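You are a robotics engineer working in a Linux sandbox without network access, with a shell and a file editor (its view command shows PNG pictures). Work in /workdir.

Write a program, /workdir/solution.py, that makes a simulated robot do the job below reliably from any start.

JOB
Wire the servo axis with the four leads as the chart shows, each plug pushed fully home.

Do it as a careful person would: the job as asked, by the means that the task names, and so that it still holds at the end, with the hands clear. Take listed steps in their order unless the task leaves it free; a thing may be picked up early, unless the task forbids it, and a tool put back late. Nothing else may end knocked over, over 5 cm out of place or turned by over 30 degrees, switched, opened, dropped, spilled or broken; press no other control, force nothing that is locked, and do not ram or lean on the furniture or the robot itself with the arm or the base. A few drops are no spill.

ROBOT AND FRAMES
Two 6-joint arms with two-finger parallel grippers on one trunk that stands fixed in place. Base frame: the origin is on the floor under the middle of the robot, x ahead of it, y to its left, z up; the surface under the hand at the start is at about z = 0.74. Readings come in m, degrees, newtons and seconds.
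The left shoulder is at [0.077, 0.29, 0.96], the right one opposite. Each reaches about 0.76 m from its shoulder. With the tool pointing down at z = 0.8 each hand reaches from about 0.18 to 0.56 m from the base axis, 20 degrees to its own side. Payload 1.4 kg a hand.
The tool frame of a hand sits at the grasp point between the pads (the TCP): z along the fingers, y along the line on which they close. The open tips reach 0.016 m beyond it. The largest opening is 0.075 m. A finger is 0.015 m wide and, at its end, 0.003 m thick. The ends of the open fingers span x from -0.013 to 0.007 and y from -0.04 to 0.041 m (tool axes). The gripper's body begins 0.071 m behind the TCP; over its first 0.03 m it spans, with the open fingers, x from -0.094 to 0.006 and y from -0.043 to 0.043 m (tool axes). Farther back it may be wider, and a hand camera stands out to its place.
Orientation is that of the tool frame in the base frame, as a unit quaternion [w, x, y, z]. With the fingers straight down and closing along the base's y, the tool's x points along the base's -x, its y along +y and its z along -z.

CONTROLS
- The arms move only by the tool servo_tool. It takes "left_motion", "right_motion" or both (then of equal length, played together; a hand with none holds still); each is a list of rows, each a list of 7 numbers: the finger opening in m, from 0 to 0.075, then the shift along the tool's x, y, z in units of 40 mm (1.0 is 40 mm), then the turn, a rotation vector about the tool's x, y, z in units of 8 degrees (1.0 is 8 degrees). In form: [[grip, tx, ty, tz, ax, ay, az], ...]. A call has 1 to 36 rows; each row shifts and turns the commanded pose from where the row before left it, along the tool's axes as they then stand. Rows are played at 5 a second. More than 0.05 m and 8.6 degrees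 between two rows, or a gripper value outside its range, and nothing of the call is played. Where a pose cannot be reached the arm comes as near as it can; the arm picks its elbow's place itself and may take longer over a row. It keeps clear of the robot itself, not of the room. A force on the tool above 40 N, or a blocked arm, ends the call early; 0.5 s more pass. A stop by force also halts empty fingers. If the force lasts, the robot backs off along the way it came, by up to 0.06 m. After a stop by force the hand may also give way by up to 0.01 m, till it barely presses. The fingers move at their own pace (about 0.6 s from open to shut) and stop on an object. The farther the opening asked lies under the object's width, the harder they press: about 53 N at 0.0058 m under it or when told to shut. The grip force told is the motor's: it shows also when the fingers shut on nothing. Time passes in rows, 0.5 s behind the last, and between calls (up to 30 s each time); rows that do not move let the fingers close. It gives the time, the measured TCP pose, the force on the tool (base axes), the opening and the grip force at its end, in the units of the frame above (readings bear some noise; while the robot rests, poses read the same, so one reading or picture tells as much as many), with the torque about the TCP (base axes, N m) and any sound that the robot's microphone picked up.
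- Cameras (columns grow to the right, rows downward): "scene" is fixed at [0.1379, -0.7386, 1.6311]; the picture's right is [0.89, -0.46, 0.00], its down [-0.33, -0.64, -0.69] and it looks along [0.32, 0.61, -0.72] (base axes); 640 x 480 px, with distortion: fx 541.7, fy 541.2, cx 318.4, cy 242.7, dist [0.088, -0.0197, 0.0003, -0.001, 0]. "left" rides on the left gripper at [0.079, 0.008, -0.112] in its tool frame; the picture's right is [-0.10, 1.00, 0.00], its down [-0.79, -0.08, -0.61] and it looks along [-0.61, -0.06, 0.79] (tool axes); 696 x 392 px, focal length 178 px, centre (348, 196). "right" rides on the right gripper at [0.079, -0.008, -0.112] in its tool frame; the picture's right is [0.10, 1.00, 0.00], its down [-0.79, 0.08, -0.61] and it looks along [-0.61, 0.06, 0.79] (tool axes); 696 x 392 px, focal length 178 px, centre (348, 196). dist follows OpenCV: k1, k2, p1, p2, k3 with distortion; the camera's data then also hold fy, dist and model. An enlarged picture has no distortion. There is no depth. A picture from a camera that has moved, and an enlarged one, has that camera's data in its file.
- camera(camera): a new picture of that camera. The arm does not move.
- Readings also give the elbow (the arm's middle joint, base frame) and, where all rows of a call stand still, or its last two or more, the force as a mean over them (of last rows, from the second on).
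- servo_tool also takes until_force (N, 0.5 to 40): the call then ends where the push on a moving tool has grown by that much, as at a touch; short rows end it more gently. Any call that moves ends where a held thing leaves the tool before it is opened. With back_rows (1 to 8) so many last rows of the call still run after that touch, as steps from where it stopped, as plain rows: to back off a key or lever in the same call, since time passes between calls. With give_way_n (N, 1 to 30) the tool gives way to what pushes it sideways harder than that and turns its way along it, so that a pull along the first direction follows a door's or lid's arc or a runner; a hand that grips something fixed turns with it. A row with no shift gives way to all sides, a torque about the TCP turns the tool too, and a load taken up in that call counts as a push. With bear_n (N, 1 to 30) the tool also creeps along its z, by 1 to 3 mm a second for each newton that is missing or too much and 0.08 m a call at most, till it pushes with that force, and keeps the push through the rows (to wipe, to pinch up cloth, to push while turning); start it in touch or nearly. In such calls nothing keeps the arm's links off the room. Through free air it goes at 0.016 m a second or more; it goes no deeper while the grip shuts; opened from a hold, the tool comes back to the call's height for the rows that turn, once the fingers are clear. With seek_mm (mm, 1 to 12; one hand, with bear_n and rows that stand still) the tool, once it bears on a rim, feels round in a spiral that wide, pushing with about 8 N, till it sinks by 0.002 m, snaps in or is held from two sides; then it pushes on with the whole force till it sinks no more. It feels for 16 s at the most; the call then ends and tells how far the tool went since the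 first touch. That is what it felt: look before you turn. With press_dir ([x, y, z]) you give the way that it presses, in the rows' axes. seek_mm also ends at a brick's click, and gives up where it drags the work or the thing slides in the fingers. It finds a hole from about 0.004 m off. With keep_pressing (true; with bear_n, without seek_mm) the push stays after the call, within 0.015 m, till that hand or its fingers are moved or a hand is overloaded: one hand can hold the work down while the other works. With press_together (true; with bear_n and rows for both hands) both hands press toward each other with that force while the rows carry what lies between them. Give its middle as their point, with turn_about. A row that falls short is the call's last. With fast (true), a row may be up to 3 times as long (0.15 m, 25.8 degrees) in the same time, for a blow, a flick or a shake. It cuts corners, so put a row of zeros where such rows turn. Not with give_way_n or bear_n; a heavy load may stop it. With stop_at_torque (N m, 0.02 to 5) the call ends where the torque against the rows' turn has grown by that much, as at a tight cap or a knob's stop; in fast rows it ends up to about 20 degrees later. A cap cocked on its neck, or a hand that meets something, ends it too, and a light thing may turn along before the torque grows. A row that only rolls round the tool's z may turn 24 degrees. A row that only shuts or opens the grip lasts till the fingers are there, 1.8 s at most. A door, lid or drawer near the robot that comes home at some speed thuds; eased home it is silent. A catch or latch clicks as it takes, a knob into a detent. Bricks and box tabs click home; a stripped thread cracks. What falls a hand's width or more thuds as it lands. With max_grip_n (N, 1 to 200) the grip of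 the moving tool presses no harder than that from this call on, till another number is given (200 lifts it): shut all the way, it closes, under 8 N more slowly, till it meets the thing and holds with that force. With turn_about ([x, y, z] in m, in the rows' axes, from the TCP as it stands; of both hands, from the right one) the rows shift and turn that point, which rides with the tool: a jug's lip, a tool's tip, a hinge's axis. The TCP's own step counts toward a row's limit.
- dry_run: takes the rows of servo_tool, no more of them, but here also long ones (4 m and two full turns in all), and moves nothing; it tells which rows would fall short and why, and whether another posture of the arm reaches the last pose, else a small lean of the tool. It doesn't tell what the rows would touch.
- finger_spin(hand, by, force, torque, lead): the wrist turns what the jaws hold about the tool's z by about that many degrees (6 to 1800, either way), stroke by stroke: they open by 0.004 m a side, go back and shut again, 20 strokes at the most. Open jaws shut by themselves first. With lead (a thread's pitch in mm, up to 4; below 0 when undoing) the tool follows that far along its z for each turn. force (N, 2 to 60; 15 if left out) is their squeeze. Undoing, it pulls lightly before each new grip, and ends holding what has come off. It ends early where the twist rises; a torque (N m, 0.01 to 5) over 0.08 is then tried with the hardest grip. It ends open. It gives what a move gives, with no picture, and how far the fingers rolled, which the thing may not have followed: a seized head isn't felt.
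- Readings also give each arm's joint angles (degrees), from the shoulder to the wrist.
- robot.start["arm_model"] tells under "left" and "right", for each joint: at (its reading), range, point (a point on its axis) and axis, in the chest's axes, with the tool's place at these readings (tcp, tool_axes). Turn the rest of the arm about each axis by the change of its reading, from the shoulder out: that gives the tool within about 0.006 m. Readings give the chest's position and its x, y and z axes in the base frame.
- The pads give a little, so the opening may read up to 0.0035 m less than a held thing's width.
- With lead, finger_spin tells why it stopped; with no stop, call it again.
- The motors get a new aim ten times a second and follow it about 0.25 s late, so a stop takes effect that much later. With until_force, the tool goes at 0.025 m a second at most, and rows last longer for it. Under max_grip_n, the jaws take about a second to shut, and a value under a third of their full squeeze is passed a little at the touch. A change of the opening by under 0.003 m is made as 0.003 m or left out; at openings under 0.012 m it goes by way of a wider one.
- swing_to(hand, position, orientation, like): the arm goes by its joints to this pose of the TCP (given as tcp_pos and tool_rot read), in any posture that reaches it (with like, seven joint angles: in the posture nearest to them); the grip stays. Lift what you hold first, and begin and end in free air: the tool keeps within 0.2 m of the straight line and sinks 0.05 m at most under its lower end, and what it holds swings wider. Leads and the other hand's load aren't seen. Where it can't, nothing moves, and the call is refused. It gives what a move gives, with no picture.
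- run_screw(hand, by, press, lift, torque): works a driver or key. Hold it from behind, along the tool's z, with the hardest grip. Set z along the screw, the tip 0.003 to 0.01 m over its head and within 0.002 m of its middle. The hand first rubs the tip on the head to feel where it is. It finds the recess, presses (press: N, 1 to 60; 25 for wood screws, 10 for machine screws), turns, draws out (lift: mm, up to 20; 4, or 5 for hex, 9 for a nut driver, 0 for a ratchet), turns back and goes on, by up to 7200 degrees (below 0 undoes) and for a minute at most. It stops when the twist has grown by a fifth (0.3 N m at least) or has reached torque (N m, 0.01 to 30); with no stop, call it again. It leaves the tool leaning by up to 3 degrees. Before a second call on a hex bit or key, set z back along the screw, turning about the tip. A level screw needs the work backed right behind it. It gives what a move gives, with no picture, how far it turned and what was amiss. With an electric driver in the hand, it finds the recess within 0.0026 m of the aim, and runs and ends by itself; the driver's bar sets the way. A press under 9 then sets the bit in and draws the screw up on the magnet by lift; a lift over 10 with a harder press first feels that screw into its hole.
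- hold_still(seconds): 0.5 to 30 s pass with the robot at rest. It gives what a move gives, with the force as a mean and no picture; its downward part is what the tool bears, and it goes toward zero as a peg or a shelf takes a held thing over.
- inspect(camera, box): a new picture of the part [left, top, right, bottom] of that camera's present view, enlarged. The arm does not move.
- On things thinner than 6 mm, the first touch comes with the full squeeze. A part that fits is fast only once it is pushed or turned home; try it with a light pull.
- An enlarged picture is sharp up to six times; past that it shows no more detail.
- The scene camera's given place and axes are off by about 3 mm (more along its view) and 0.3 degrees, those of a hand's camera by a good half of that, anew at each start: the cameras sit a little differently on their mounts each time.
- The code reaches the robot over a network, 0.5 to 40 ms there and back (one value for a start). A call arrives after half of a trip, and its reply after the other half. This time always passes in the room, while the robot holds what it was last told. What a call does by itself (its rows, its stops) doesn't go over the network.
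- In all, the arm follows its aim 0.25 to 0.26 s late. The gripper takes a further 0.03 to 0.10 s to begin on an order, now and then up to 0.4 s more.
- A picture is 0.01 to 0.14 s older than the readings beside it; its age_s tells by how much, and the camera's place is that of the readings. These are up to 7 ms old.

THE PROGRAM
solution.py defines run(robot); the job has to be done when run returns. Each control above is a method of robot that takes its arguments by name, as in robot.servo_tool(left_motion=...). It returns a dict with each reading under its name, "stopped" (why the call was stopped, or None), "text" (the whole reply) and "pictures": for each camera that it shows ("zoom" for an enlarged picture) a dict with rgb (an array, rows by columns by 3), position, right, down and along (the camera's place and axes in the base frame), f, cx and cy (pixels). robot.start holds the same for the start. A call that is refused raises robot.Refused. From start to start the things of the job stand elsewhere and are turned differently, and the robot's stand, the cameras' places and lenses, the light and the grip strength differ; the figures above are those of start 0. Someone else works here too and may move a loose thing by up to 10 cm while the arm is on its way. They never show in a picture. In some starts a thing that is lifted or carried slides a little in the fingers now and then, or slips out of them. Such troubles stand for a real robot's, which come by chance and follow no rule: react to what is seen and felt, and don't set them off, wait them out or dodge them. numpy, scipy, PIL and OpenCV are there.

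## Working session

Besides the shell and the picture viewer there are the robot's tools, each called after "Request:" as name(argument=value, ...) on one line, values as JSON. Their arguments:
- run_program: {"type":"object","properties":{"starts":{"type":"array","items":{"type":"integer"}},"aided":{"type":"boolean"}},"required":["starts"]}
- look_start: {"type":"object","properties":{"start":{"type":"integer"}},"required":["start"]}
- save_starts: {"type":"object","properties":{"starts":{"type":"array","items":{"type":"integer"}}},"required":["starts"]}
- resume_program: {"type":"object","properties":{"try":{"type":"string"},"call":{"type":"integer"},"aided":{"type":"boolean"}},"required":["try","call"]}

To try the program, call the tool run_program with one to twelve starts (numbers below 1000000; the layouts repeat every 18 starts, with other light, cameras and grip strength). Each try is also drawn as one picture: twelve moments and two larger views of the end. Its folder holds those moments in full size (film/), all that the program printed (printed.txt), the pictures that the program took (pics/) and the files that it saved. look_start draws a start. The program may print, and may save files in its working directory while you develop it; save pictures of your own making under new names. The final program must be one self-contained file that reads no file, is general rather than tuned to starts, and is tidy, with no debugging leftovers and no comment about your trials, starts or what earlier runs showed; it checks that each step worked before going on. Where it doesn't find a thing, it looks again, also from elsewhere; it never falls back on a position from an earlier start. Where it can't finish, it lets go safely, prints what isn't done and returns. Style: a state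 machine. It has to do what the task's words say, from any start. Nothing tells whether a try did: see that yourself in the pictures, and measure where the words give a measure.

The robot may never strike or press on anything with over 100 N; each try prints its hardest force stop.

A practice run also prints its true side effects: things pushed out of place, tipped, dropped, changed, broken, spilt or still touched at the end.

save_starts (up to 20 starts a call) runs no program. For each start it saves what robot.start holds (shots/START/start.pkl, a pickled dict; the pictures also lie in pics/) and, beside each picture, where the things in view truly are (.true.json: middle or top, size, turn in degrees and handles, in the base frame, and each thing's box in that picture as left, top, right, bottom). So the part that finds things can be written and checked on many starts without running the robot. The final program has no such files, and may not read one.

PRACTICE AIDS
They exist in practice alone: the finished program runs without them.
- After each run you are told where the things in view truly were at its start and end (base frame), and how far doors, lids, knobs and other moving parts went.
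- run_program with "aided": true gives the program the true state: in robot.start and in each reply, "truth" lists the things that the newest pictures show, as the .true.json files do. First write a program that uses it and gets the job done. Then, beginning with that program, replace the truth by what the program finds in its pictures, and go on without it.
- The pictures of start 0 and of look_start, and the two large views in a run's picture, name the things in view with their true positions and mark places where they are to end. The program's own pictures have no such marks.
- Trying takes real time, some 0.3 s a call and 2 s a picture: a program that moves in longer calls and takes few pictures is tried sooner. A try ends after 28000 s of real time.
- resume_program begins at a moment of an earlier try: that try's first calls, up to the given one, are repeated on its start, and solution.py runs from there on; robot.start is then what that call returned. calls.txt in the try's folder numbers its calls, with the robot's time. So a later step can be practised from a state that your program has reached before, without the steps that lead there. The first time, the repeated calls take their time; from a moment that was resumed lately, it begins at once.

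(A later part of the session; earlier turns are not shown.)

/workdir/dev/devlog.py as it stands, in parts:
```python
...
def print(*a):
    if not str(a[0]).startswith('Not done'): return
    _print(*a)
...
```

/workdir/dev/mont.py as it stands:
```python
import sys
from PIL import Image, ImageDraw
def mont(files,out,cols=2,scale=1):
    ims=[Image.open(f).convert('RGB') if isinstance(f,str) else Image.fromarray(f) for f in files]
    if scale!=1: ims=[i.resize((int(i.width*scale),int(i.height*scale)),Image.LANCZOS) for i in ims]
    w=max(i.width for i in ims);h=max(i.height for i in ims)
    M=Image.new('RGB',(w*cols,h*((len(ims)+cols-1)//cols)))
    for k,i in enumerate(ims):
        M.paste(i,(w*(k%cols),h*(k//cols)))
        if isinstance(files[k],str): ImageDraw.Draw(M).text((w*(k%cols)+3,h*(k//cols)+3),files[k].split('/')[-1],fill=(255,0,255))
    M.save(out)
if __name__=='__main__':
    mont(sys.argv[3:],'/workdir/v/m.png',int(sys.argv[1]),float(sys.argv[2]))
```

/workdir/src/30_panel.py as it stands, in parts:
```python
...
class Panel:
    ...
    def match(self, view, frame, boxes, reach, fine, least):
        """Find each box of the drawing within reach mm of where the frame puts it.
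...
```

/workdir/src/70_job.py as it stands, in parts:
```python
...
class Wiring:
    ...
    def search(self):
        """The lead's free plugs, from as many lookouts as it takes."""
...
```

```bash
cd /workdir; cat src/50_arm.py src/60_plan.py; cat dev/devlog.py dev/p1.py dev/p2.py dev/x3.py
```

```text
# ---------------------------------------------------------------- the arms

class Link:
    """The line to the robot; keeps its newest readings."""

    def __init__(self, robot):
        self.robot = robot
        self.readings = robot.start

    def call(self, control, **arguments):
        reply = getattr(self.robot, control)(**arguments)
        if "left_tcp_pos" in reply:
            self.readings = reply
        return reply


class Arm:
    """One arm with its gripper and camera. Its poses are true ones, as far as it is calibrated."""

    def __init__(self, link, side):
        start = link.robot.start
        self.link, self.side = link, side
        self.sign = 1 if side == "left" else -1
        chest = pose(start["chest position"], np.array(start["chest axes"]).T)
        self.kinematics = Kinematics(start["arm_model"][side], chest)
        self.lens = View(start["pictures"][side])
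        self.mount = self.given_mount = inverse(self.read_tool) @ self.lens.camera
        self.balance = np.ones(3)
        self.command, self.posture = self.read_tool, self.angles
        self.opening = self.reading("grip_width")

    def reading(self, name):
        return self.link.readings[f"{self.side}_{name}"]

    @property
    def read_tool(self):
        w, x, y, z = self.reading("tool_rot")
        return pose(self.reading("tcp_pos"), Rotation.from_quat([x, y, z, w]).as_matrix())

    @property
    def angles(self):
        return np.radians(self.reading("joint angles"))[self.kinematics.used]

    @property
    def tool(self):
        return inverse(self.kinematics.misreading(self.angles)) @ self.read_tool

    @property
    def aim(self):
        return inverse(self.kinematics.misreading(self.posture)) @ self.command

    @property
    def camera(self):
        return self.tool @ self.mount

    @property
    def span(self):
        """How far apart the fingers are or are about to be."""
        return round(max(self.opening, self.reading("grip_width")), 3)

    def look(self, at, zoom):
        """A picture from the hand, enlarged about that point."""
        size = self.lens.size / zoom
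        corner = np.clip(self.lens.pixels(inverse(self.camera), at) - size / 2, 0, self.lens.size - size)
        box = [int(round(v)) for v in (*corner, *(corner + size))]
        view = View(self.link.call("inspect", camera=self.side, box=box)["pictures"]["zoom"], self.balance)
        view.camera = self.camera
        return view

    def row(self, target):
        posture = self.kinematics.solve(target, self.posture)
        if posture is not None:
            self.posture = posture
        command = self.kinematics.misreading(self.posture) @ target
        step = inverse(self.command) @ command
        shift, spin = step[:3, 3] / 0.04, turn_vector(step) / (8 * DEG)
        share = 1 / max(1.0, np.linalg.norm(shift) / 1.2, np.linalg.norm(spin) / 1.05)
        self.command = rigid(self.command @ pose(0.04 * share * shift, turn(8 * DEG * share * spin)))
        return [float(v) for v in (np.clip(self.opening, 0, 0.075), *(share * shift), *(share * spin))]

    def play(self, targets, rest=0, **options):
        """Go through the poses, one a row; False if the robot stopped on the way."""
        targets = list(targets) + list(targets[-1:]) * rest
        for first in range(0, len(targets), 36):
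            rows = [self.row(target) for target in targets[first:first + 36]]
            reply = self.link.call("servo_tool", **{f"{self.side}_motion": rows}, **options)
            if reply["stopped"] or "out of reach" in reply["text"]:
                self.command, self.posture = self.read_tool, self.angles
                return False
        return True

    def move(self, *waypoints, pace=0.02, rest=1, **options):
        """Go through the poses in straight lines, at most pace metres a row."""
        return self.play(line(self.aim, *waypoints, pace=pace), rest, **options)

    def grip(self, opening, **options):
        self.opening = opening
        self.play([self.aim], rest=2, **options)
        return self.reading("grip_width")

    def settle(self, target, tolerance, tries=4):
        """Bring the soft arm to the pose, by aiming beyond it by what it lacks."""
        for _ in range(tries):
            distance, angle = gap(self.tool, target)
            if distance < tolerance and angle < 0.7 * DEG + 5 * tolerance:
                return True
            aim = blend(self.aim, self.aim @ inverse(self.tool) @ target, 1.0 if distance > 2 * MM else 0.7)
            if gap(aim, target)[0] > 0.015 or not self.move(aim, pace=0.008):
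                return False
        return gap(self.tool, target)[0] < 2 * tolerance

    def pressing(self, anchor, forces, at):
        """Poses to aim at in order to stay at the anchor while pressing with these forces at that point."""
        angles = self.kinematics.solve(anchor, self.angles)
        angles = self.angles if angles is None else angles
        return [self.kinematics.shift(angles, self.kinematics.lead(angles, force, at)) @ anchor for force in forces]


class Calibration:
    """Finds the panel's place, and each arm's joint offsets, camera mount and footing, from sightings."""

    SPREAD = np.r_[np.full(6, 2.5 * DEG), spread_of(1.8, 0.2), spread_of(2.5, 0.7)]

    def __init__(self, arms):
        self.arms, self.sightings, self.unknowns = arms, [], None

    @property
    def panel(self):
        x, y, heading = self.unknowns[:3]
        return pose([x, y, TABLE_Z + SOCKET_HEIGHT], level(heading))

    def add(self, arm, seen, points):
        """Take in the panel's pose in the arm's camera, and the points on it that bore this out."""
        if self.unknowns is None:
            first = arm.camera @ seen
            self.unknowns = np.r_[first[:2, 3], heading_of(first), np.zeros(len(self.SPREAD) * len(self.arms))]
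        middle = pose(points.mean(axis=0))
        self.sightings.append((arm, arm.angles, arm.read_tool, middle, seen @ middle))
        fit = least_squares(self.misses, self.unknowns, loss="soft_l1", f_scale=2, x_scale=0.01, max_nfev=12)
        self.misses(fit.x)

    def misses(self, unknowns):
        self.unknowns = unknowns
        own = unknowns[3:].reshape(len(self.arms), -1)
        for arm, values in zip(self.arms, own):
            arm.kinematics.offsets = values[:6]
            arm.mount = arm.given_mount @ pose(values[6:9], turn(values[9:12]))
            shoulder = pose(arm.kinematics.points[0])
            arm.kinematics.footing = shoulder @ pose(values[12:15], turn(values[15:])) @ inverse(shoulder)
        misses, panel = [(own / self.SPREAD).ravel()], self.panel
        for arm, angles, read, middle, seen in self.sightings:
            error = inverse(arm.kinematics.misreading(angles) @ panel @ middle) @ read @ arm.mount @ seen
            misses.append(np.r_[error[:3, 3], cv2.Rodrigues(error[:3, :3])[0].ravel()] / spread_of(1.0, 0.35))
        return np.concatenate(misses)


# ---------------------------------------------------------------- planning

TRAVEL_Z = TABLE_Z + 0.1
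HOVER = 0.035


def freedom(room, arm, target, opening):
    """How much room the arm has at the pose: above 1 is ample, under 0 it cannot be there."""
    clear = room.clearance(target, opening)
    angles = arm.kinematics.posture(target) if clear > 0 else None
    if angles is None:
        return -1.0
    return min(min(clear, room.wrist_clearance(arm.kinematics, angles)) / (8 * MM),
               (arm.kinematics.margin(angles) - 3 * DEG) / (8 * DEG))


def route(room, arm, goal, load=(), lowest=TRAVEL_Z, pace=0.035):
    """Poses, one a row, that take the hand clear of everything to the goal; None if there are none."""
    kinematics, start = arm.kinematics, arm.aim
    least = min(8 * MM, *(room.clearance(end, arm.span, load) - 2 * MM for end in (start, goal)))
    margin = min(2 * DEG, kinematics.margin(arm.posture) - 0.5 * DEG)

    def passable(poses):
        angles = arm.posture
        for target in poses:
            angles = kinematics.solve(target, angles)
            if (angles is None or kinematics.margin(angles) < margin or room.clearance(target, arm.span, load) < least
                    or room.wrist_clearance(kinematics, angles) < min(least, 0)):
                return False
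        return True

    def lifted(frame, height, drawn_in):
        rise = max(height - frame[2, 3], 0)
        toward = (kinematics.points[0] - frame[:3, 3]) * (1, 1, 0)
        return pose(drawn_in * rise * toward / np.linalg.norm(toward)) @ raised(frame, rise)

    def swing(first, second):
        ends = [kinematics.posture(end) for end in (first, second)]
        if ends[0] is None or ends[1] is None:
            return None
        count = 2 + int(np.abs(ends[1] - ends[0]).max() / (3 * DEG))
        return [kinematics.forward(angles)[0] for angles in np.linspace(*ends, count)]

    for height in lowest + np.array([0, 0.04, 0.08, 0.14]):
        for drawn_in in (0, 0.6):
            first, second = lifted(start, height, drawn_in), lifted(goal, height, drawn_in)
            poses = line(start, first, first, second, second, goal, pace=pace)
            if passable(poses):
                return poses
            between = swing(first, second)
            if between and passable(poses := line(start, first, *between, second, goal, pace=pace)):
                return poses
    return None


class Grasp:
    """A way to take a plug by its sides. Tilted far enough toward the nose, the hand can plug it in."""

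    TILTS = (46, 42, 25, 10, -5, -20)

    def __init__(self, kind, on_side, tilt, lean=0, yaw=0, backward=False, play=18):
        self.kind, self.on_side, self.manner = kind, on_side, (tilt, lean, yaw, backward, play)
        self.width, height = (kind.height, kind.width) if on_side else (kind.width, kind.height)
        self.direct = tilt > 40 and not backward and not on_side
        self.cost = 3 * (not self.direct) + backward + abs(lean) / 20 + abs(yaw) / 25 + (18 - play) / 10
        self.cost += (46 - tilt) / 15 if self.direct else abs(tilt - 10) / 60
        tilt, lean, yaw = np.radians([tilt, lean, yaw])
        self.opening = round(self.width + (play + 24 * abs(np.sin(yaw)) + 10 * abs(np.sin(lean))) * MM, 3)
        tip = [-19.5 * MM if self.direct else -kind.length / 2, 0,
               (2.5 + 6 * abs(np.sin(tilt))) * MM + self.opening / 2.5 * abs(np.sin(lean)) - height / 2]
        self.parting = round(self.width + 9 * MM, 3)
        self.tool, self.held = (
            pose(tip, tool_axes(yaw * share + np.pi * backward, tilt, lean * share)) @ pose([0, 0, -0.016])
            for share in (1, 0))

    @classmethod
    def all(cls, kind, on_side):
        return sorted((cls(kind, on_side, tilt, lean, yaw, backward, play)
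                       for tilt in cls.TILTS for lean in (0, -12, 12) for yaw in (0, -14, 14, -28, 28)
                       for backward in (False, True) for play in (18, 10)), key=lambda grasp: grasp.cost)


def squared(held):
    """The tool's pose in a held plug's frame, as the flat pads make it: centred and without yaw or lean."""
    tip, across = carry(held, [0, 0, 0.016]), np.sign(held[1, 1])
    along = held[:3, 2] * (1, 0, 1) / np.hypot(held[0, 2], held[2, 2])
    return pose(tip * (1, 0, 1), np.c_[np.cross([0, across, 0], along), [0, across, 0], along]) @ pose([0, 0, -0.016])


def best_grasp(room, arm, plug, grasps):
    """Of the grasps, sorted by cost, the one that is cheapest when a lack of room is counted in too."""
    best = (np.inf, None)
    for grasp in grasps:
        if grasp.cost >= best[0]:
            break
        tool = plug @ grasp.tool
        free = freedom(room, arm, tool, grasp.opening)
        if free > 0:
            free = min(free, freedom(room, arm, raised(tool, HOVER), grasp.opening), 1)
        blind = room.hides((raised(tool, HOVER) @ arm.mount)[:3, 3], carry(plug, [-grasp.kind.length, 0, 0]))
        if free > 0 and grasp.cost + 2 * (1 - free) + blind < best[0]:
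            best = (grasp.cost + 2 * (1 - free) + blind, grasp)
    return best[1]


def vantage(room, arm, point, distance, heading, tilts):
    """Tool poses, from about that heading, in which the hand's camera sees the point past the fingers."""
    sight = arm.mount @ pose(distance * np.array([0, -np.sin(22 * DEG), np.cos(22 * DEG)]))
    for swing in np.radians([0, -25, 25, -50, 50, -80, 80]):
        for tilt in np.radians(tilts):
            axes = tool_axes(heading + swing, tilt)
            target = pose(point - axes @ sight[:3, 3], axes)
            if freedom(room, arm, target, arm.span) > 0.5 and not room.hides((target @ arm.mount)[:3, 3], point):
                yield target
                break


import pickle, time as _time, traceback
np.set_printoptions(precision=1, suppress=True, linewidth=200)
LOG = []
NOTES = {}
TRACE = open('trace.txt', 'w', buffering=1)
T0 = _time.time()
import builtins
def say(*a): builtins.print(*a, file=TRACE)
def show(T): return f"{T[:3,3]*1000} {np.array([heading_of(T),np.arcsin(np.clip(T[2,0],-1,1)),np.arctan2(T[2,1],T[2,2])])/DEG}"
def hpr(T): return np.array([heading_of(T),np.arcsin(np.clip(T[2,0],-1,1)),np.arctan2(T[2,1],T[2,2])])/DEG
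_call = Link.call
NPIC = [0]
def _logged(self, control, **k):
    o = _call(self, control, **k)
    LOG.append(dict(name=control, args=k, out=o, readings={a: b for a, b in self.readings.items() if a not in ('pictures', 'truth', 'text', 'arm_model')}, notes=dict(NOTES)))
    extra = [l for l in o.get('text', '').split('\n') if l and not l.startswith(('stops so far', 'left_', 'right_', 'chest', 'time', 'right joints', 'left joints'))]
    if control == 'servo_tool' and (extra or o.get('stopped')): say('      !', N(), o.get('stopped'), str(extra)[:260])
    return o
Link.call = _logged
_look = Arm.look
def _looked(self, *a, **k):
    v = _look(self, *a, **k); LOG[-1].update(camera=v.camera, balance=self.balance, side=self.side, tool=self.tool, at=a[0]); return v
Arm.look = _looked
def truth_plugs(colour):
    for e in LOG[::-1]:
        if 'truth' in e['out']: return [(np.array(t['centre']) * 1000, (t['yaw'] + 270) % 360 - 180, t['tilt']) for t in e['out']['truth'] if t['name'] == colour + ' plug']
    return []
import io
SNAPS = {}
BASE = [0]
class _P(pickle.Pickler):
    def persistent_id(self, o):
        if isinstance(o, Link): return ('link',)
        if isinstance(o, Panel): return ('panel',)
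        if isinstance(o, Kind): return ('kind', o.name)
        if isinstance(o, type) and globals().get(o.__name__) is o and o.__module__ == Link.__module__: return ('class', o.__name__)
        if isinstance(o, np.ndarray) and o.size > 100000: return ('none',)
def freeze(w):
    f = io.BytesIO(); _P(f).dump(w.__dict__); return f.getvalue()
def thaw(blob, robot):
    link = Link(robot)
    class U(pickle.Unpickler):
        def persistent_load(self, p):
            return {'link': lambda: link, 'panel': Panel, 'kind': lambda: KINDS[p[1]], 'class': lambda: globals()[p[1]], 'none': lambda: None}[p[0]]()
    w = Wiring.__new__(Wiring); w.__dict__.update(U(io.BytesIO(blob)).load())
    for k, v in globals().get('FRESH', {}).items(): w.__dict__.setdefault(k, v)
    return w
def snap(w, name):
    SNAPS[N()] = (name, freeze(w), {a: b for a, b in w.link.readings.items() if a not in ('pictures', 'truth', 'arm_model')})
    pickle.dump(SNAPS, open('snaps.pkl', 'wb'))
def N(): return BASE[0] + len(LOG)
def _wrap(name, after=None, state=False):
    f = getattr(Wiring, name)
    def g(self, *a, **k):
        if state:
            snap(self, name)
            NOTES.update(state=name, socket=self.socket and self.socket.name, colour=self.socket and self.kind.name)
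            say(f"{name.upper()} {self.socket.name if self.socket else ''} call {N()} t={self.link.readings['time']:.0f} real={_time.time()-T0:.0f}")
        r = f(self, *a, **k)
        if after: after(self, r, *a)
        return r
    g.__name__ = name
    setattr(Wiring, name, g)
def _mid(self, F): return F @ pose([(self.kind.nose - self.kind.length) / 2, 0, 0])
def _plug(self, r, *a):
    LOG[-1].update(plug=r, place=a[0], expected=a[1] if len(a) > 1 else None)
    say('   plug', N(), None if r is None else show(_mid(self, r)), 'true', sorted(truth_plugs(self.kind.name), key=lambda t: np.linalg.norm(t[0] / 1000 - a[0]))[:1])
def _held(self, r, *a):
    LOG[-1].update(plug=self.arm.tool @ inverse(self.held)); h = self.held
    say('   held', N(), r, 'tip', carry(h, [0, 0, .016]) * 1000, 'tilt/yaw/lean', np.array([np.arctan2(h[0, 2], -h[2, 2]), np.arcsin(-h[0, 1]), np.arcsin(h[2, 1])]) / DEG, 'w', self.arm.reading('grip_width'), NOTES.get('clarity'))
def _mouth(self, r, *a):
    if r is not None: LOG[-1].update(plug=self.arm.tool @ inverse(self.held))
    say('   mouth', N(), None if r is None else r * 1000, hpr(inverse(self.mouth) @ self.arm.tool @ inverse(self.held)) if r is not None else '', 'F', np.array(self.arm.reading('wrist_force')), 'true', *[f'{t[0]} {t[1]:.0f} {t[2]}' for t in truth_plugs(self.kind.name) if t[0][2] > 775 and abs(t[0][1] - 1000 * self.arm.tool[1, 3]) < 25])
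SETS = []
def _set(self, r, *a): say('   SETBACK', a[1] if len(a) > 1 else ''); SETS.append(f"{self.socket.name}:{NOTES.get('state')}")
for _n in DEV_STATES if 'DEV_STATES' in globals() else 'survey choose reach grip let_go draw_out put_down carry_over align enter push back_off release finish drag check regrip'.split():
    if hasattr(Wiring, _n): _wrap(_n, state=True)
_wrap('find', lambda s, r: say('   grasp', s.grasp and s.grasp.manner, s.grasp and s.grasp.on_side, 'tow' if s.towing else '', 'true', truth_plugs(s.kind.name)), True)
_wrap('see_plug', _plug); _wrap('see_held', _held); _wrap('see_mouth', _mouth); _wrap('setback', _set)
_wrap('release', lambda s, r: say('   after', *[f'{t[0]} {t[1]:.0f} {t[2]}' for t in truth_plugs(s.kind.name)]))
_pb = proud_by
def proud_by(v, k, h):
    r = _pb(v, k, h); LOG[-1].update(plug=v.camera @ h @ pose([-r[0], 0, 0])); say('   proud', N(), round(r[0] * 1000, 2), round(float(r[1]), 2)); return r
_hp = held_plug
def held_plug(*a):
    r = _hp(*a); NOTES['clarity'] = round(float(r[1]), 2); return r
_print = print
def print(*a):
    if not str(a[0]).startswith('Not done'): return
    _print(*a)
_wrap('see_chart', lambda s, r: say('   chart', r and (show(r[0]), r[1]['green'])))
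_wrap('learn', lambda s, r, c, f: say('   sighting', len(f[1]), show(s.panel), np.abs(c.misses(c.unknowns)[-6:])))
_wrap('go', lambda s, r, *a: r or say('   no go', show(a[0])))
def run(robot):
    if 'RESUME' in globals():
        name, blob, readings = pickle.load(open(f'/workdir/runs/{RESUME[0]}/snaps.pkl', 'rb'))[RESUME[1]]
        w = thaw(blob, robot); BASE[0] = RESUME[1]; name = RESUME[2] if len(RESUME) > 2 else name
        if 'left_tcp_pos' not in robot.start: w.link.readings = readings
        drift = np.abs(np.subtract(readings[w.arm.side + '_tcp_pos'], w.arm.reading('tcp_pos'))).max()
        say('resumed', name, 'drift', drift)
    else:
        w, name = Wiring(robot), 'survey'
    try:
        state = getattr(w, name)
        while state:
            state = state()
    except Exception:
        say(traceback.format_exc()); _print(traceback.format_exc()[-600:])
    finally:
        _print(f"done {sum(s.done for s in w.sockets)} real {_time.time()-T0:.0f}s setbacks {len(SETS)} {' '.join(x.split(':')[1] for x in SETS)[:150]}")
        for e in LOG:
            for p in (e['out'].get('pictures') or {}).values(): p['rgb'] = None
        pickle.dump(dict(start=robot.start, log=LOG, panel=w.panel, base=BASE[0]), open('log.pkl', 'wb'))
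SETBACKS = 5
RESUME=('025_start0',187); BIAS=(0,-0.38); AMP=(2.5,2.5); FORCES=(11,14,17,20,23,26,29)
def push(self):
    out = []
    bias = np.array(BIAS, float)
    for force in FORCES:
        def f(x): return np.array([x, *(bias * x)])
        ramp = [f(x) for x in np.arange(TOUCH + 3, force, 3.5)]
        wiggle = [f(force) + (0, AMP[0] * np.cos(angle), AMP[1] * np.sin(angle)) for angle in np.arange(12) * 60 * DEG]
        self.arm.play(self.pressing(ramp + [f(force)] * 2 + wiggle + [f(force)] + ramp[::-1] + [f(TOUCH)] * 2))
        snapped = self.link.readings.get("heard"); stop = self.link.readings['stopped']
        tip = self.see_mouth(8)
        t = [t for t in truth_plugs(self.kind.name) if t[0][2] > 775 and abs(t[0][1] - 1000 * self.arm.tool[1, 3]) < 25][0]
        _print(force, tip * 1000, t[1:], snapped, stop)
        self.anchor = self.hand_for(tip * (1, 0.3, 0.3))
        if snapped: break
Wiring.push = push
```

```bash
cd /workdir; ls runs | tail -8; ls runs/025_start0 | head; python3 dev/sm.py 025; cat dev/sm.py dev/tr.sh dev/t_show.py; sed -n 1,60p src/30_panel.py
```

```text
022_start0
023_start10
024_start0
024_start10
025_start0
025_start10
026_start0
027_start0
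calls.txt
film
film.png
log.pkl
pics
printed.txt
snaps.pkl
solution.py
trace.txt
025_start0
  drive ENC@34: Frg aE[nose did not go in]11b aE[panel is not where it was se]1b aDl Frg aE5P3 ok
  motor ENC@117: Frg aE3P5 ok
  drive MOTOR@148: FtrgDl Frg aE2P[plug did not snap home]5b aE6P[plug did not snap home]5b aDl Frg aE4P5 ok
  motor MOTOR@265: Frg aE[nose did not go in]11b aE10P<stopped in row 9 (right hand): the a>[plug did not snap home]5b aDl Frg aE2P2 ok<None ["right hand out of reach, appr>
  drive IN@368: Frg aE3P3 ok
  controller NET@397: Frg aE2P3 ok
  drive 24 V@423: FtrgDl Frg aE[nose did not go in]11b aE4P2 ok
  supply OUT@503: Frg aE5P<stopped in row 8 (left hand): the ar><stopped in row 8 (left hand): the ar>[plug did not snap home]5b aE2P<stopped in row 8 (left hand): the ar><stopped in row 10 (left hand): the a><stopped in row 8 (left hand): the ar>[plug did not snap home]5b aDl F<stopped in row 1 (left hand): the he>rg aE[nose did not go in]11b aE[nose did not go in]11b aDl Frg[fingers did not close on plu]l
025_start10
  drive ENC@34: Frg aE4P2 ok
  motor ENC@65: Frg aE2P3 ok
  drive MOTOR@93: FtrgDl Frg aE[nose did not go in]11b aE[nose did not go in]11b aDl Frg aE[nose did not go in]11b aE[nose did not go in]11b aDl Frg aE7P3 ok
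  motor MOTOR@282: Frg a[plug has slid in fingers]Dl Frg aE2P2 ok
  drive IN@325: Frg aE2P2 ok
  controller NET@349: Frg aE3P3 ok
  drive 24 V@376: FtrgDl Frg aE2P2 ok
  supply OUT@417: Frg aE2P3 ok
# one line per socket: states with peck/push counts and setbacks
import sys,re,glob
for d in sorted(sum((glob.glob(f'/workdir/runs/{a}*') for a in sys.argv[1:]),[])):
    print(d.split('/')[-1]); out=''; cur=None; st=None; n=0
    for l in open(d+'/trace.txt'):
        m=re.match(r'([A-Z_]+) (.*) call (\d+) t=',l)
        if m:
            if st in('ENTER','PUSH'): out+=str(n)
            st,n=m.group(1),0
            if st in('CHOOSE','SURVEY','FINISH'): continue
            if m.group(2)!=cur and st!='CHECK': cur=m.group(2); out+=f'\n  {cur}@{m.group(3)}:'
            out+={'FIND':' F','REACH':'r','GRIP':'g','DRAW_OUT':'','CARRY_OVER':'','ALIGN':' a','ENTER':'E','PUSH':'P','RELEASE':' ok','CHECK':' c','LET_GO':'l','PUT_DOWN':'D','BACK_OFF':'b','DRAG':' DRAG','REGRIP':' REGRIP'}.get(st,st)
        elif l.startswith('   mouth'): n+=1
        elif l.startswith('   grasp') and ' tow ' in l: out+='t'
        elif l.startswith('   proud'): out+=l.split()[2]
        elif 'SETBACK' in l: out+='['+l.split('SETBACK')[1].strip().replace('the ','')[:28]+']'
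        elif '      !' in l and 'snap' not in l: out+='<'+l.split(None,2)[2].strip()[:36]+'>'
        elif 'Traceback' in l: out+=' TRACEBACK'
    print(out.replace(' c[socket cannot be made out]','').lstrip('\n'))
#!/bin/bash
# compact trace: dev/tr.sh RUN [from-call] [to-call]
python3 - "$@" <<'PY'
import sys,re
a=int(sys.argv[2]) if len(sys.argv)>2 else 0; b=int(sys.argv[3]) if len(sys.argv)>3 else 1e9; c=0
for l in open(f'/workdir/runs/{sys.argv[1]}/trace.txt'):
    m=re.search(r' call (\d+) t=',l)
    if m: c=int(m.group(1))
    if not a<=c<=b or 'sighting' in l: continue
    l=re.sub(r' t=\d+ real=\d+','',l.rstrip()); l=re.sub(r'array|\(|\)|,','',l); l=re.sub(r'\. ',' ',l); l=re.sub(r'\.\]',']',l); l=re.sub(r' +',' ',l).replace('[ ','[').replace(' ]',']').replace('tilt/yaw/lean ','')
    print(l[:170])
PY
from lib import *
# usage: t_show.py run cols scale call[:colour]...
d=sys.argv[1]; d=d if '/' in d else '/workdir/runs/'+d
start,log=loadrun(d); base=pickle.load(open(d+'/log.pkl','rb')).get('base',0); ims=[]
for a in sys.argv[4:]:
    e=log[int(a.split(':')[0])-1-base]; v=view_of(e); im=v.rgb.clip(0,255).astype(np.uint8).copy()
    if e.get('plug') is not None and not a.endswith(':'): im=draw_plug(v,inverse(v.camera)@e['plug'],KINDS[e['notes']['colour']],im)
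    s=float(sys.argv[3]); im=cv2.resize(im,None,fx=s,fy=s,interpolation=cv2.INTER_AREA)
    cv2.putText(im,a+' '+str(e['notes'].get('state')),(4,16),0,.5,(255,0,255),1); ims.append(im)
mont(ims,'/workdir/v/m.png',int(sys.argv[2]))


# ---------------------------------------------------------------- the devices' front panel
# The four fronts lie in one plane. Its frame has x into the devices, y to the left and z up,
# with the origin in the drive's middle socket. The tables below are in millimetres.

SOCKET_HEIGHT = 45 * MM
# left edge, right edge, grey of the front, grey of its lettering
FRONTS = ((308, 234, 85, 200), (220, 126, 175, 40), (112, -112, 68, 205), (-126, -210, 48, 215))
# left edge, right edge, front, back, height of the top
CASES = ((308, 234, 0, 112, 35), (220, 126, 0, 102, 35), (112, -112, 0, 122, 35), (102, -102, 6, 116, 45),
         (-126, -210, 0, 135, 42))
ROW_MIDDLE, ROW_HALF = 49 * MM, 259 * MM
OPENINGS = {"red": (18.0, 9.9), "green": (13.7, 9.9), "yellow": (17.0, 7.3), "orange": (13.7, 13.7)}
SOCKETS = {
    "supply OUT": (271, "red"),
    "controller PC": (195, "green"),
    "controller NET": (151, "green"),
    "drive 24 V": (86, "red"),
    "drive IN": (43, "green"),
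    "drive OUT": (0, "green"),
    "drive ENC": (-43, "yellow"),
    "drive MOTOR": (-86, "orange"),
    "motor ENC": (-146, "yellow"),
    "motor MOTOR": (-190, "orange"),
}
# word, left end, right end, height of its middle, height of its letters
WORDS = (
    ("OUT", 282.3, 259.4, 21.2, 7.7), ("PC", 201.9, 187.9, 21.2, 7.7), ("NET", 161.7, 139.9, 21.2, 7.7),
    ("24 V", 97.4, 74.7, 21.2, 7.7), ("IN", 47.9, 38.2, 21.1, 7.7), ("OUT", 11.3, -11.6, 21.2, 7.7),
    ("ENC", -32, -54.2, 21.2, 7.7), ("MOTOR", -68.2, -104.3, 21.1, 7),
    ("ENC", -135, -157.3, 21.2, 7.7), ("MOTOR", -172.2, -208.3, 21.1, 7),
    ("POWER", 303.5, 273, -28.6, 5.8), ("SUPPLY", 270.2, 238.2, -28.7, 5.8),
    ("CONTROLLER", 214.7, 131.3, -28.7, 8.3), ("AXIS", 46.3, 9, -28.8, 11.4),
    ("DRIVE", 2.7, -45.7, -28.8, 11.4), ("SERVO", -130.2, -165, -28.8, 7),
    ("MOTOR", -168.9, -205.6, -28.8, 7),
)
# the typeface: where a letter's ink begins and ends, and how far the next letter begins
LETTERS = {
    "A": (5, 142, 148), "C": (8, 140, 148), "D": (14, 139, 148), "E": (14, 129, 137), "I": (14, 43, 57),
    "L": (14, 119, 125), "M": (14, 157, 171), "N": (14, 134, 148), "O": (8, 151, 159), "P": (14, 130, 137),
    "R": (14, 144, 148), "S": (6, 129, 137), "T": (2, 123, 125), "U": (12, 135, 148), "V": (1, 135, 137),
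    "W": (0, 193, 193), "X": (2, 135, 137), "Y": (3, 133, 137), "2": (7, 106, 114), "4": (3, 113, 114),
    " ": (0, 0, 57),
}
KERNING = {"TO": -4, "LY": -19, "RV": -4}


def blue_patches(view):
    """The pixels of the picture's largest blue patches."""
    hue, saturation, value = cv2.split(cv2.cvtColor(view.rgb, cv2.COLOR_RGB2HSV))
    blue = ((np.abs(hue - 218) < 28) & (saturation > 0.3) & (value > 25)).astype(np.uint8)
    _, labels, stats, _ = cv2.connectedComponentsWithStats(blue)
    return [np.argwhere(labels == label)[:, ::-1] for label in 1 + np.argsort(-stats[1:, cv2.CC_STAT_AREA])[:4]]


class Panel:
    """A drawing of the fronts, and the search for it in pictures."""

    LEFT, TOP, WIDTH, HEIGHT, FINE = 330, 45, 560, 100, 10
```

View /workdir/start0/pics/000_scene.png

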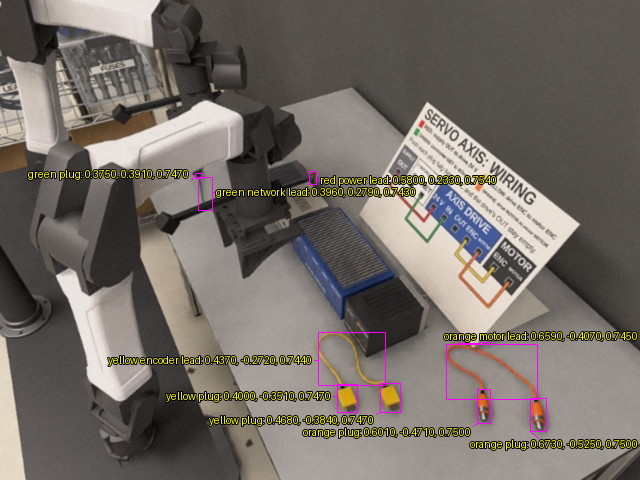

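```bash
cd /workdir; ls runs/025_start10/film; cat runs/025_start10/printed.txt | tail -5; dev/tr.sh 025_start10 93 160
```

```text
00_0s.png
01_28s.png
02_75s.png
03_106s.png
04_137s.png
05_197s.png
06_248s.png
07_351s.png
08_436s.png
09_540s.png
10_748s.png
11_802s.png
Not done: the red lead was not seen home in drive 24 V.
Not done: the red lead was not seen home in supply OUT.
Not done: the orange lead was not seen home in drive MOTOR.
Not done: the orange lead was not seen home in motor MOTOR.
done 8 real 766s setbacks 40 check check check check check check check check check check enter enter enter enter check align check check check check check check check check check 
CHECK motor ENC call 93
 SETBACK the socket cannot be made out
CHECK motor ENC call 93
 SETBACK the socket cannot be made out
CHECK motor ENC call 93
 SETBACK the socket cannot be made out
CHECK motor ENC call 93
 SETBACK the socket cannot be made out
CHECK motor ENC call 93
 SETBACK the socket cannot be made out
CHOOSE motor ENC call 93
FIND drive MOTOR call 93
 plug 96 [607.9 -445.6 749.5] [-75.8 0.2 1.5] true [[603 -445 750] -76.0 90]
 plug 97 [519.3 -464.6 752.9] [-75.7 -0.6 0.7] true [[515 -467 750] -76.0 90]
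 grasp 46 0 0 False 18 False tow true [[515 -467 750] -76.0 90 [603 -445 750] -76.0 90]
REACH drive MOTOR call 97
 plug 99 [519.1 -466 751.3] [-75.8 0.2 1.8] true [[515 -467 750] -76.0 90]
GRIP drive MOTOR call 100
 held 103 True tip [-18.5 0.4 -3.2] [46 -0 -0] w 0.0185 0.6
PUT_DOWN drive MOTOR call 103
 held 104 True tip [-18.6 0.4 -3.4] [45 -0 -0] w 0.0185 0.6
LET_GO drive MOTOR call 106
FIND drive MOTOR call 108
 plug 111 [333.4 -399.4 753.8] [-96.7 -0.6 3.6] true [[328 -400 750] -97.0 90]
 plug 112 [502.6 -390.2 752.3] [-58.7 -0.3 -1.1] true [[499 -391 750] -59.0 90]
 grasp 46 0 0 False 18 False true [[328 -400 750] -97.0 90 [499 -391 750] -59.0 90]
REACH drive MOTOR call 112
 plug 114 [502.6 -390.3 750.8] [-59 0.4 0.7] true [[499 -391 750] -59.0 90]
GRIP drive MOTOR call 115
 held 118 True tip [-20.5 0.2 -3] [46 -0 -0] w 0.0185 0.57
DRAW_OUT drive MOTOR call 118
CARRY_OVER drive MOTOR call 119
ALIGN drive MOTOR call 120
 held 121 True tip [-20.5 -0.8 -0.3] [41 -0 -0] w 0.0182 0.51
 mouth 122 [-23.3 -0.3 3.7] [0.1 5.2 -0.2] F [-1 -0.7 1.4] true [430 -118 789] -5 101
ENTER drive MOTOR call 122
 mouth 124 [-1.5 -1.8 8.4] [0.5 -0.6 -0.7] F [-6.1 0 -0.6] true [452 -119 796] -5 96
 mouth 126 [0.3 -0.2 -0.8] [0.6 -0.6 -0.5] F [-8.4 -0.9 -0.3] true [452 -118 787] -5 96
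 mouth 128 [0.3 0.2 0.7] [0.7 -0.2 -0.6] F [-7.1 -0.1 -0.6] true [452 -117 788] -5 96
 mouth 130 [0.3 -1.1 0.3] [0.4 -0.3 -0.3] F [-7.1 -0.3 -0.3] true [452 -119 788] -5 96
 mouth 132 [0.5 0.5 -0.4] [0.6 -0.2 -0.6] F [-8.5 -0.1 0] true [452 -117 787] -5 96
 mouth 134 [0.2 -0.6 1.9] [0.7 -0.4 -0.6] F [-7.3 -0.7 -0.5] true [452 -118 790] -4 96
 mouth 136 [0.3 -0.4 -0] [0.6 -0.3 -0.4] F [-6.9 0.3 -0.3] true [452 -118 788] -5 96
 mouth 138 [0.3 -0.9 -2.3] [0.6 -0.2 -0.4] F [-7.2 -0.9 -0.3] true [452 -118 785] -4 96
 mouth 140 [0.5 0.6 -0.9] [0.7 -0.5 -0.4] F [-5.7 0.5 0.7] true [452 -117 787] -4 96
 mouth 142 [0.2 -0 1.5] [0.8 -0.1 -0.6] F [-7.5 -1 0.4] true [452 -118 789] -4 96
 mouth 144 [0.3 -0.3 -1.3] [0.6 -0.3 -0.5] F [-8.2 0.1 -0.4] true [452 -118 786] -4 96
 SETBACK the nose did not go in
BACK_OFF drive MOTOR call 144
ALIGN drive MOTOR call 146
 held 147 True tip [-22.1 -0.8 0.3] [41 -0 -0] w 0.0178 0.52
 mouth 148 [-21.6 -7.3 -1.4] [-0.1 0.1 -0.6] F [0.9 -1 -0.9] true [430 -124 786] -5 96
ENTER drive MOTOR call 148
 mouth 150 [0.1 -2.9 10.7] [0.5 0.5 -0.4] F [-6.7 -1.3 -0.3] true [452 -120 798] -4 97
 mouth 152 [0.2 -0.6 0.8] [0.5 0.5 -0.4] F [-7.4 -0.1 1] true [452 -118 788] -4 97
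 mouth 154 [0.3 -0.2 -0.8] [0.5 0.6 -0.3] F [-6 -0.7 -0.1] true [452 -118 787] -4 97
 mouth 156 [0.3 -0.1 0] [0.6 0.5 -0.6] F [-6.5 0.2 0.8] true [452 -118 788] -4 97
 mouth 158 [0.3 0.6 1] [0.5 0.8 -0.4] F [-7.7 -1.2 0] true [452 -117 788] -4 97
 mouth 160 [0.3 -0.2 -0.3] [0.4 0.7 -0.3] F [-7 -0.7 -0.4] true [452 -118 787] -4 97
 mouth 162 [0.3 -0.3 -2] [0.4 0.7 -0.4] F [-7.1 0 1.1] true [452 -118 785] -4 97
 mouth 164 [0.1 0.3 3.2] [0.5 0.9 -0.3] F [-7.1 -0.2 -0.8] true [452 -117 791] -4 97
 mouth 166 [0.5 0.8 -0.9] [0.4 0.7 -0.5] F [-5.6 0.2 0] true [452 -117 786] -4 97
 mouth 168 [0.2 -0.9 1.3] [0.4 0.8 -0.4] F [-7 -0.1 0.3] true [452 -118 789] -4 97
 mouth 170 [0.2 -0.4 1.8] [0.6 0.8 -0.5] F [-5.7 0 0.2] true [452 -118 789] -4 97
 SETBACK the nose did not go in
```

View /workdir/runs/025_start10/film.png

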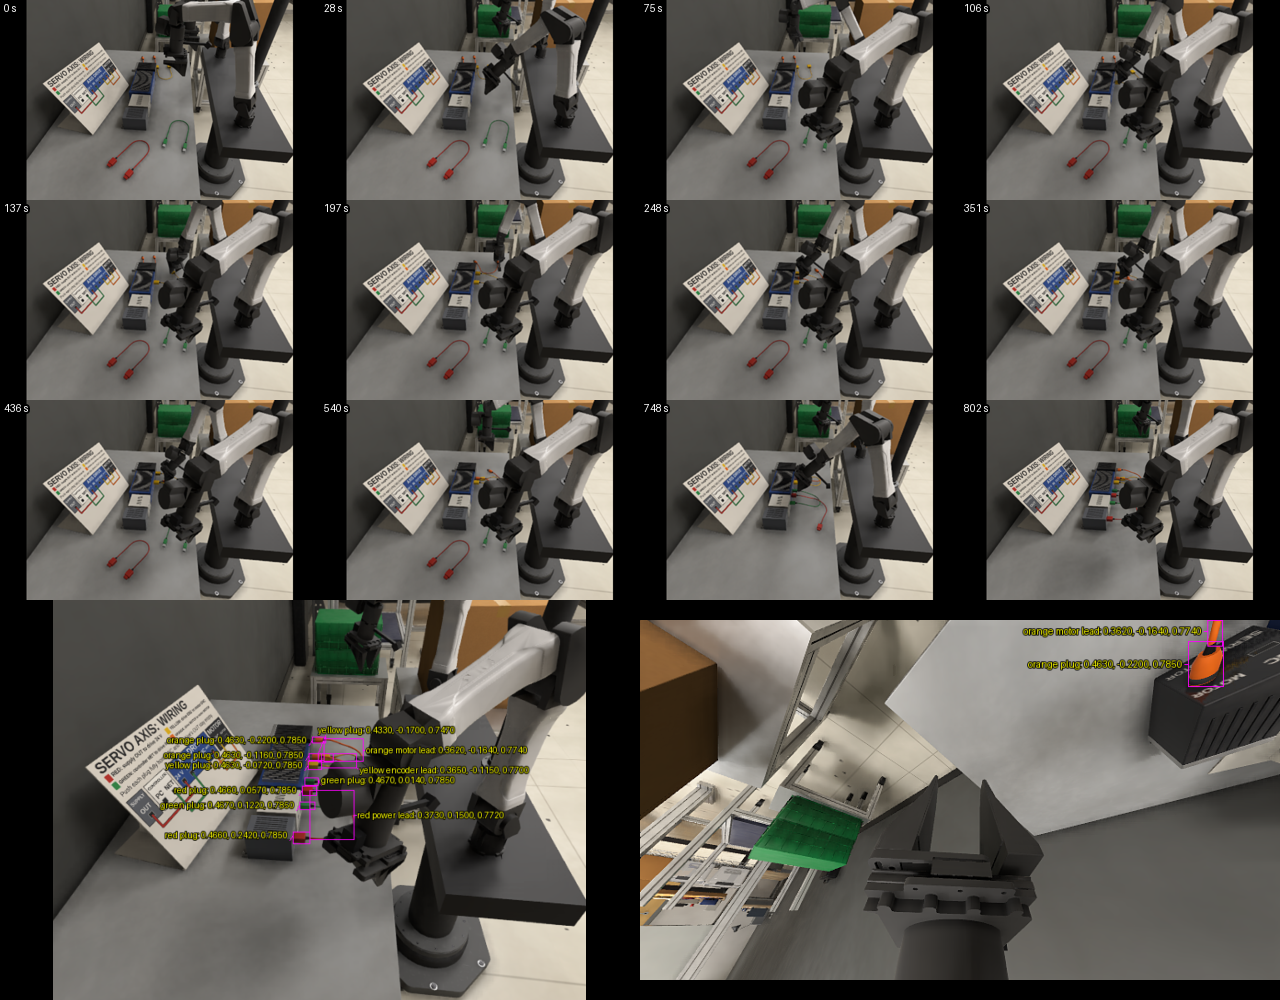

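```bash
cd /workdir/dev; python3 t_show.py 025_start10 2 0.8 118 121 126 121: ; cat t_held3.py; cat lib.py
```

```text
from lib import *
exec(open('/workdir/src/60_plan.py').read())
# in-hand fit against truth, for align-state pictures of the given runs
PN=Panel(); L=pickle.load(open('/workdir/dev/layouts.pkl','rb')); res={}; ims=[]
for r in sys.argv[1:]:
    d='/workdir/runs/'+r; start,log=loadrun(d); P=pickle.load(open(d+'/log.pkl','rb'))['panel']; l=L[int(r.split('start')[1])%18]
    PT=pose([.475 if l['panel'][0]<.5 else .525,l['panel'][1],.785]); prev=None
    for i,e in enumerate(log[:-1]):
        if e['notes'].get('state')!='align' or 'pic' not in e or 'pic' not in log[i+1] or log[i+1]['notes']['state']!='align' or log[i+1]['args']['box'][2]-log[i+1]['args']['box'][0]<200: continue
        k=KINDS[e['notes']['colour']]; v=view_of(e); v2=view_of(log[i+1]); f=PN.locate(v2,inverse(v2.camera)@P,15,4)
        if not f: continue
        t=min((t for t in e['out']['truth'] if t['name']==k.name+' plug'),key=lambda t:np.linalg.norm(t['centre']-e['plug'][:3,3]))
        t=dict(t); 
        if abs(wrap((t['yaw']+90)*DEG))>2: t['yaw']+=180
        T=f[0]@inverse(PT)@true_frame(t); mount=inverse(e['tool'])@e['camera']
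        E=inverse(squared(inverse(e['plug'])@e['tool'])@mount); t0=time.time(); F,s=held_plug(v,k,E); dt=time.time()-t0
        D=inverse(T)@F; O=inverse(T)@inverse(v.camera)@e['plug']
        row=np.r_[(carry(D,[k.nose,0,0])-[k.nose,0,0])*1000,hpr(D)[:2],s]; res.setdefault(k.name,[]).append(row)
        if np.abs(row[1:3]).max()>1.3 or np.abs(hpr(inverse(E)@F)[::2]).max()>2.5: print(r[-7:],i+1,k.name[:3],row.round(1),'inhand yaw/roll',hpr(inverse(E)@F)[::2].round(),'old',((carry(O,[k.nose,0,0])-[k.nose,0,0])*1000).round(1),'w',e['readings'][e['side']+'_grip_width']); ims.append(draw_plug(v,F,k)[40:350,180:520])
for c,a in res.items(): a=np.array(a); print(c,len(a),'mean',a.mean(0),'sd',a.std(0))
print(dt)
if ims: mont(ims[:12],'/workdir/v/m.png',4)
import pickle,time,sys,glob,json,os
for _f in sorted(glob.glob('/workdir/src/[1-4]*.py')): exec(compile(open(_f).read(),_f,'exec'))
np.set_printoptions(precision=2,suppress=True,linewidth=200)
sys.path.insert(0,'/workdir/dev')
from mont import mont
def draw_plug(view,frame,kind,im=None,up=1):
    if im is None: im=cv2.resize(view.rgb.clip(0,255).astype(np.uint8),None,fx=up,fy=up,interpolation=cv2.INTER_CUBIC)
    p,n,o=outline_points(view,frame,kind)
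    for u,k in zip((view.pixels(frame,p)+.5)*up-.5,o): cv2.circle(im,tuple((u*16).round().astype(int).tolist()),14,[(0,255,255),(255,0,255),(0,80,255),(0,255,0)][k],-1,cv2.LINE_AA,4)
    return im
def loadpic(p):
    c={k:np.array(v) if isinstance(v,list) else v for k,v in json.load(open(p+'.json')).items()}
    c['rgb']=np.array(Image.open(p+'.png').convert('RGB')); return c
def true_frame(t):
    k=KINDS[t['name'].split()[0]];R=level((t['yaw']+90)*DEG,(t['tilt']-90)*DEG)
    return pose(np.array(t['centre'])+R@[(k.length-k.nose)/2,0,0],R)
def loadrun(d):
    L=pickle.load(open(d+'/log.pkl','rb'))
    files=[f for f in sorted(glob.glob(d+'/pics/*.png')) if not f.split('/')[-1].startswith('000_')]
    pics=[p for e in L['log'] for p in (e['out'].get('pictures') or {}).values()]
    assert len(files)==len(pics),(len(files),len(pics))
    class Lazy(dict):
        def __getitem__(s,k):
            return np.array(Image.open(s['file']).convert('RGB')) if k=='rgb' else dict.__getitem__(s,k)
    i=0
    for e in L['log']:
        for k,p in (e['out'].get('pictures') or {}).items():
            e['pic']=Lazy(p,file=files[i]);i+=1
    return L['start'],L['log']
def all_truth(start,log):
    out={}
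    for e in [start]+[x['out'] for x in log]:
        for t in e.get('truth',[]):
            if 'lead' not in t['name']: out[t['name'],tuple(round(c,2) for c in t['centre'])]=t
    return list(out.values())
def tool_of(r,side):
    w,x,y,z=r[side+'_tool_rot']; return pose(r[side+'_tcp_pos'],Rotation.from_quat([x,y,z,w]).as_matrix())
def show(T): return f"{T[:3,3]*1000} {turn_vector(T)/DEG}"
def view_of(e):
    v=View(e['pic'],e.get('balance',np.ones(3)))
    if 'camera' in e: v.camera=e['camera']
    return v
def hpr(F): return np.array([heading_of(F),np.arcsin(F[2,0]),np.arctan2(F[2,1],F[2,2])])/DEG
```

View /workdir/v/m.png

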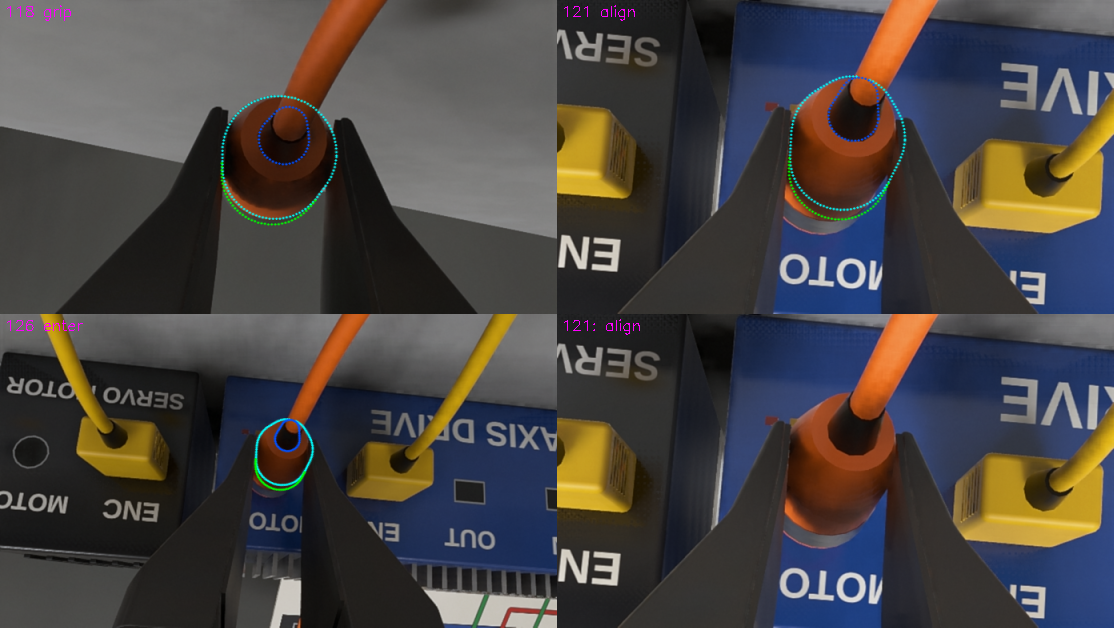

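```bash
cd /workdir; for r in 025_start0 025_start10; do python3 - $r <<'PY'
import sys,re
st=None; last=None; out=''
for l in open(f'/workdir/runs/{sys.argv[1]}/trace.txt'):
    m=re.match(r'([A-Z_]+) (.*) call (\d+) t=',l)
    if m:
        if st=='PUSH': print(out)
        st=m.group(1)
        if st=='PUSH': out=f'{m.group(2):14s}@{m.group(3)} peck {last} |'
    elif l.startswith('   mouth'):
        v=re.search(r'\[(.*?)\]',l); v=v.group(1).split() if v else None
        last=v and ','.join(v)
        if st=='PUSH': out+=' '+str(last)
    elif st=='PUSH' and '!' in l: out+=' SNAP' if 'snap' in l else ' STOP'
PY
done
```

```text
drive ENC     @108 peck 1.3,0.3,0.4 | 3.4,-0.3,0.4 4.8,-0.1,0.5 SNAP 9.,-0.4,0.6
motor ENC     @135 peck 1.4,0.3,0.5 | 3.5,0.1,0.6 4.1,0.1,0.6 5.,0.,0.7 6.9,0.1,0.8 SNAP 8.9,0.1,1.
drive MOTOR   @187 peck 2.7,0.3,0.8 | 6.,0.4,2.3 6.6,0.5,2.3 6.8,0.5,2.5 7.2,0.5,2.5 7.5,0.5,2.7
drive MOTOR   @213 peck 2.7,0.8,0.5 | 6.2,0.8,1.1 7.1,0.8,1.4 7.6,0.8,1.5 7.9,0.8,1.6 8.1,0.8,1.8
drive MOTOR   @252 peck 2.7,0.1,0.2 | 6.8,0.1,1.1 7.9,0.1,1.1 8.1,0.2,1.3 8.4,0.2,1.5 SNAP 11.7,0.2,1.5
motor MOTOR   @326 peck 3.8,2.7,-0.5 | 6.1,2.3,1.7 6.3,2.3,2.4 6.5,2.2,2.7 6.8,2.2,3. STOP 6.7,2.1,3.9
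motor MOTOR   @360 peck 3.3,-0.,0.7 | 7.6,0.,0.8 SNAP 12.,0.,1.1
drive IN      @388 peck 3.,-0.5,0.6 | 8.2,-0.3,0.7 9.6,-0.2,0.7 SNAP 13.1,-0.,0.8
controller NET@414 peck 2.7,0.5,0.1 | 7.6,0.4,0.1 8.5,0.4,0.1 SNAP 13.,0.5,0.3
drive 24 V    @496 peck 1.3,0.3,0.6 | 5.3,0.1,0.6 SNAP 10.1,0.2,0.6
supply OUT    @526 peck 1.3,-0.7,0.2 | 1.3,-0.6,0.2 1.3,-0.6,0.2 1.3,-0.5,0.3 STOP -15.9,-0.6,-6.1 STOP -18.2,-2.,-4.9
supply OUT    @544 peck 1.4,-0.3,0.3 | 1.5,-0.4,0.4 1.5,-0.4,0.5 STOP -20.1,-0.,-7.9 STOP -17.2,-0.6,-2.7 STOP -15.8,-4.3,-0.5
drive ENC     @58 peck 1.3,0.3,-0.1 | 4.2,-0.,-0. SNAP 8.8,-0.1,0.1
motor ENC     @84 peck 1.3,0.5,-0.1 | 3.9,0.4,0. 4.7,0.3,-0. SNAP 9.,-0.1,0.8
drive MOTOR   @273 peck 2.,0.6,-0.2 | 6.6,0.6,-0. 7.5,0.6,0.1 SNAP 11.7,0.5,2.1
motor MOTOR   @317 peck 2.2,-0.,0.3 | 6.7,-0.,0.5 SNAP 10.6,0.1,1.
drive IN      @342 peck 2.1,-0.5,0.8 | 8.1,-0.3,0.9 SNAP 12.4,-0.2,0.9
controller NET@367 peck 3.,-0.2,0.6 | 7.6,-0.1,0.7 9.5,-0.1,0.8 SNAP 13.1,-0.,0.9
drive 24 V    @410 peck 2.1,-0.2,0.9 | 5.,0.1,0.9 SNAP 10.,-0.1,1.
supply OUT    @435 peck 1.4,0.2,0.8 | 4.9,0.6,0.9 6.2,0.6,0.9 SNAP 10.3,0.7,0.9
```

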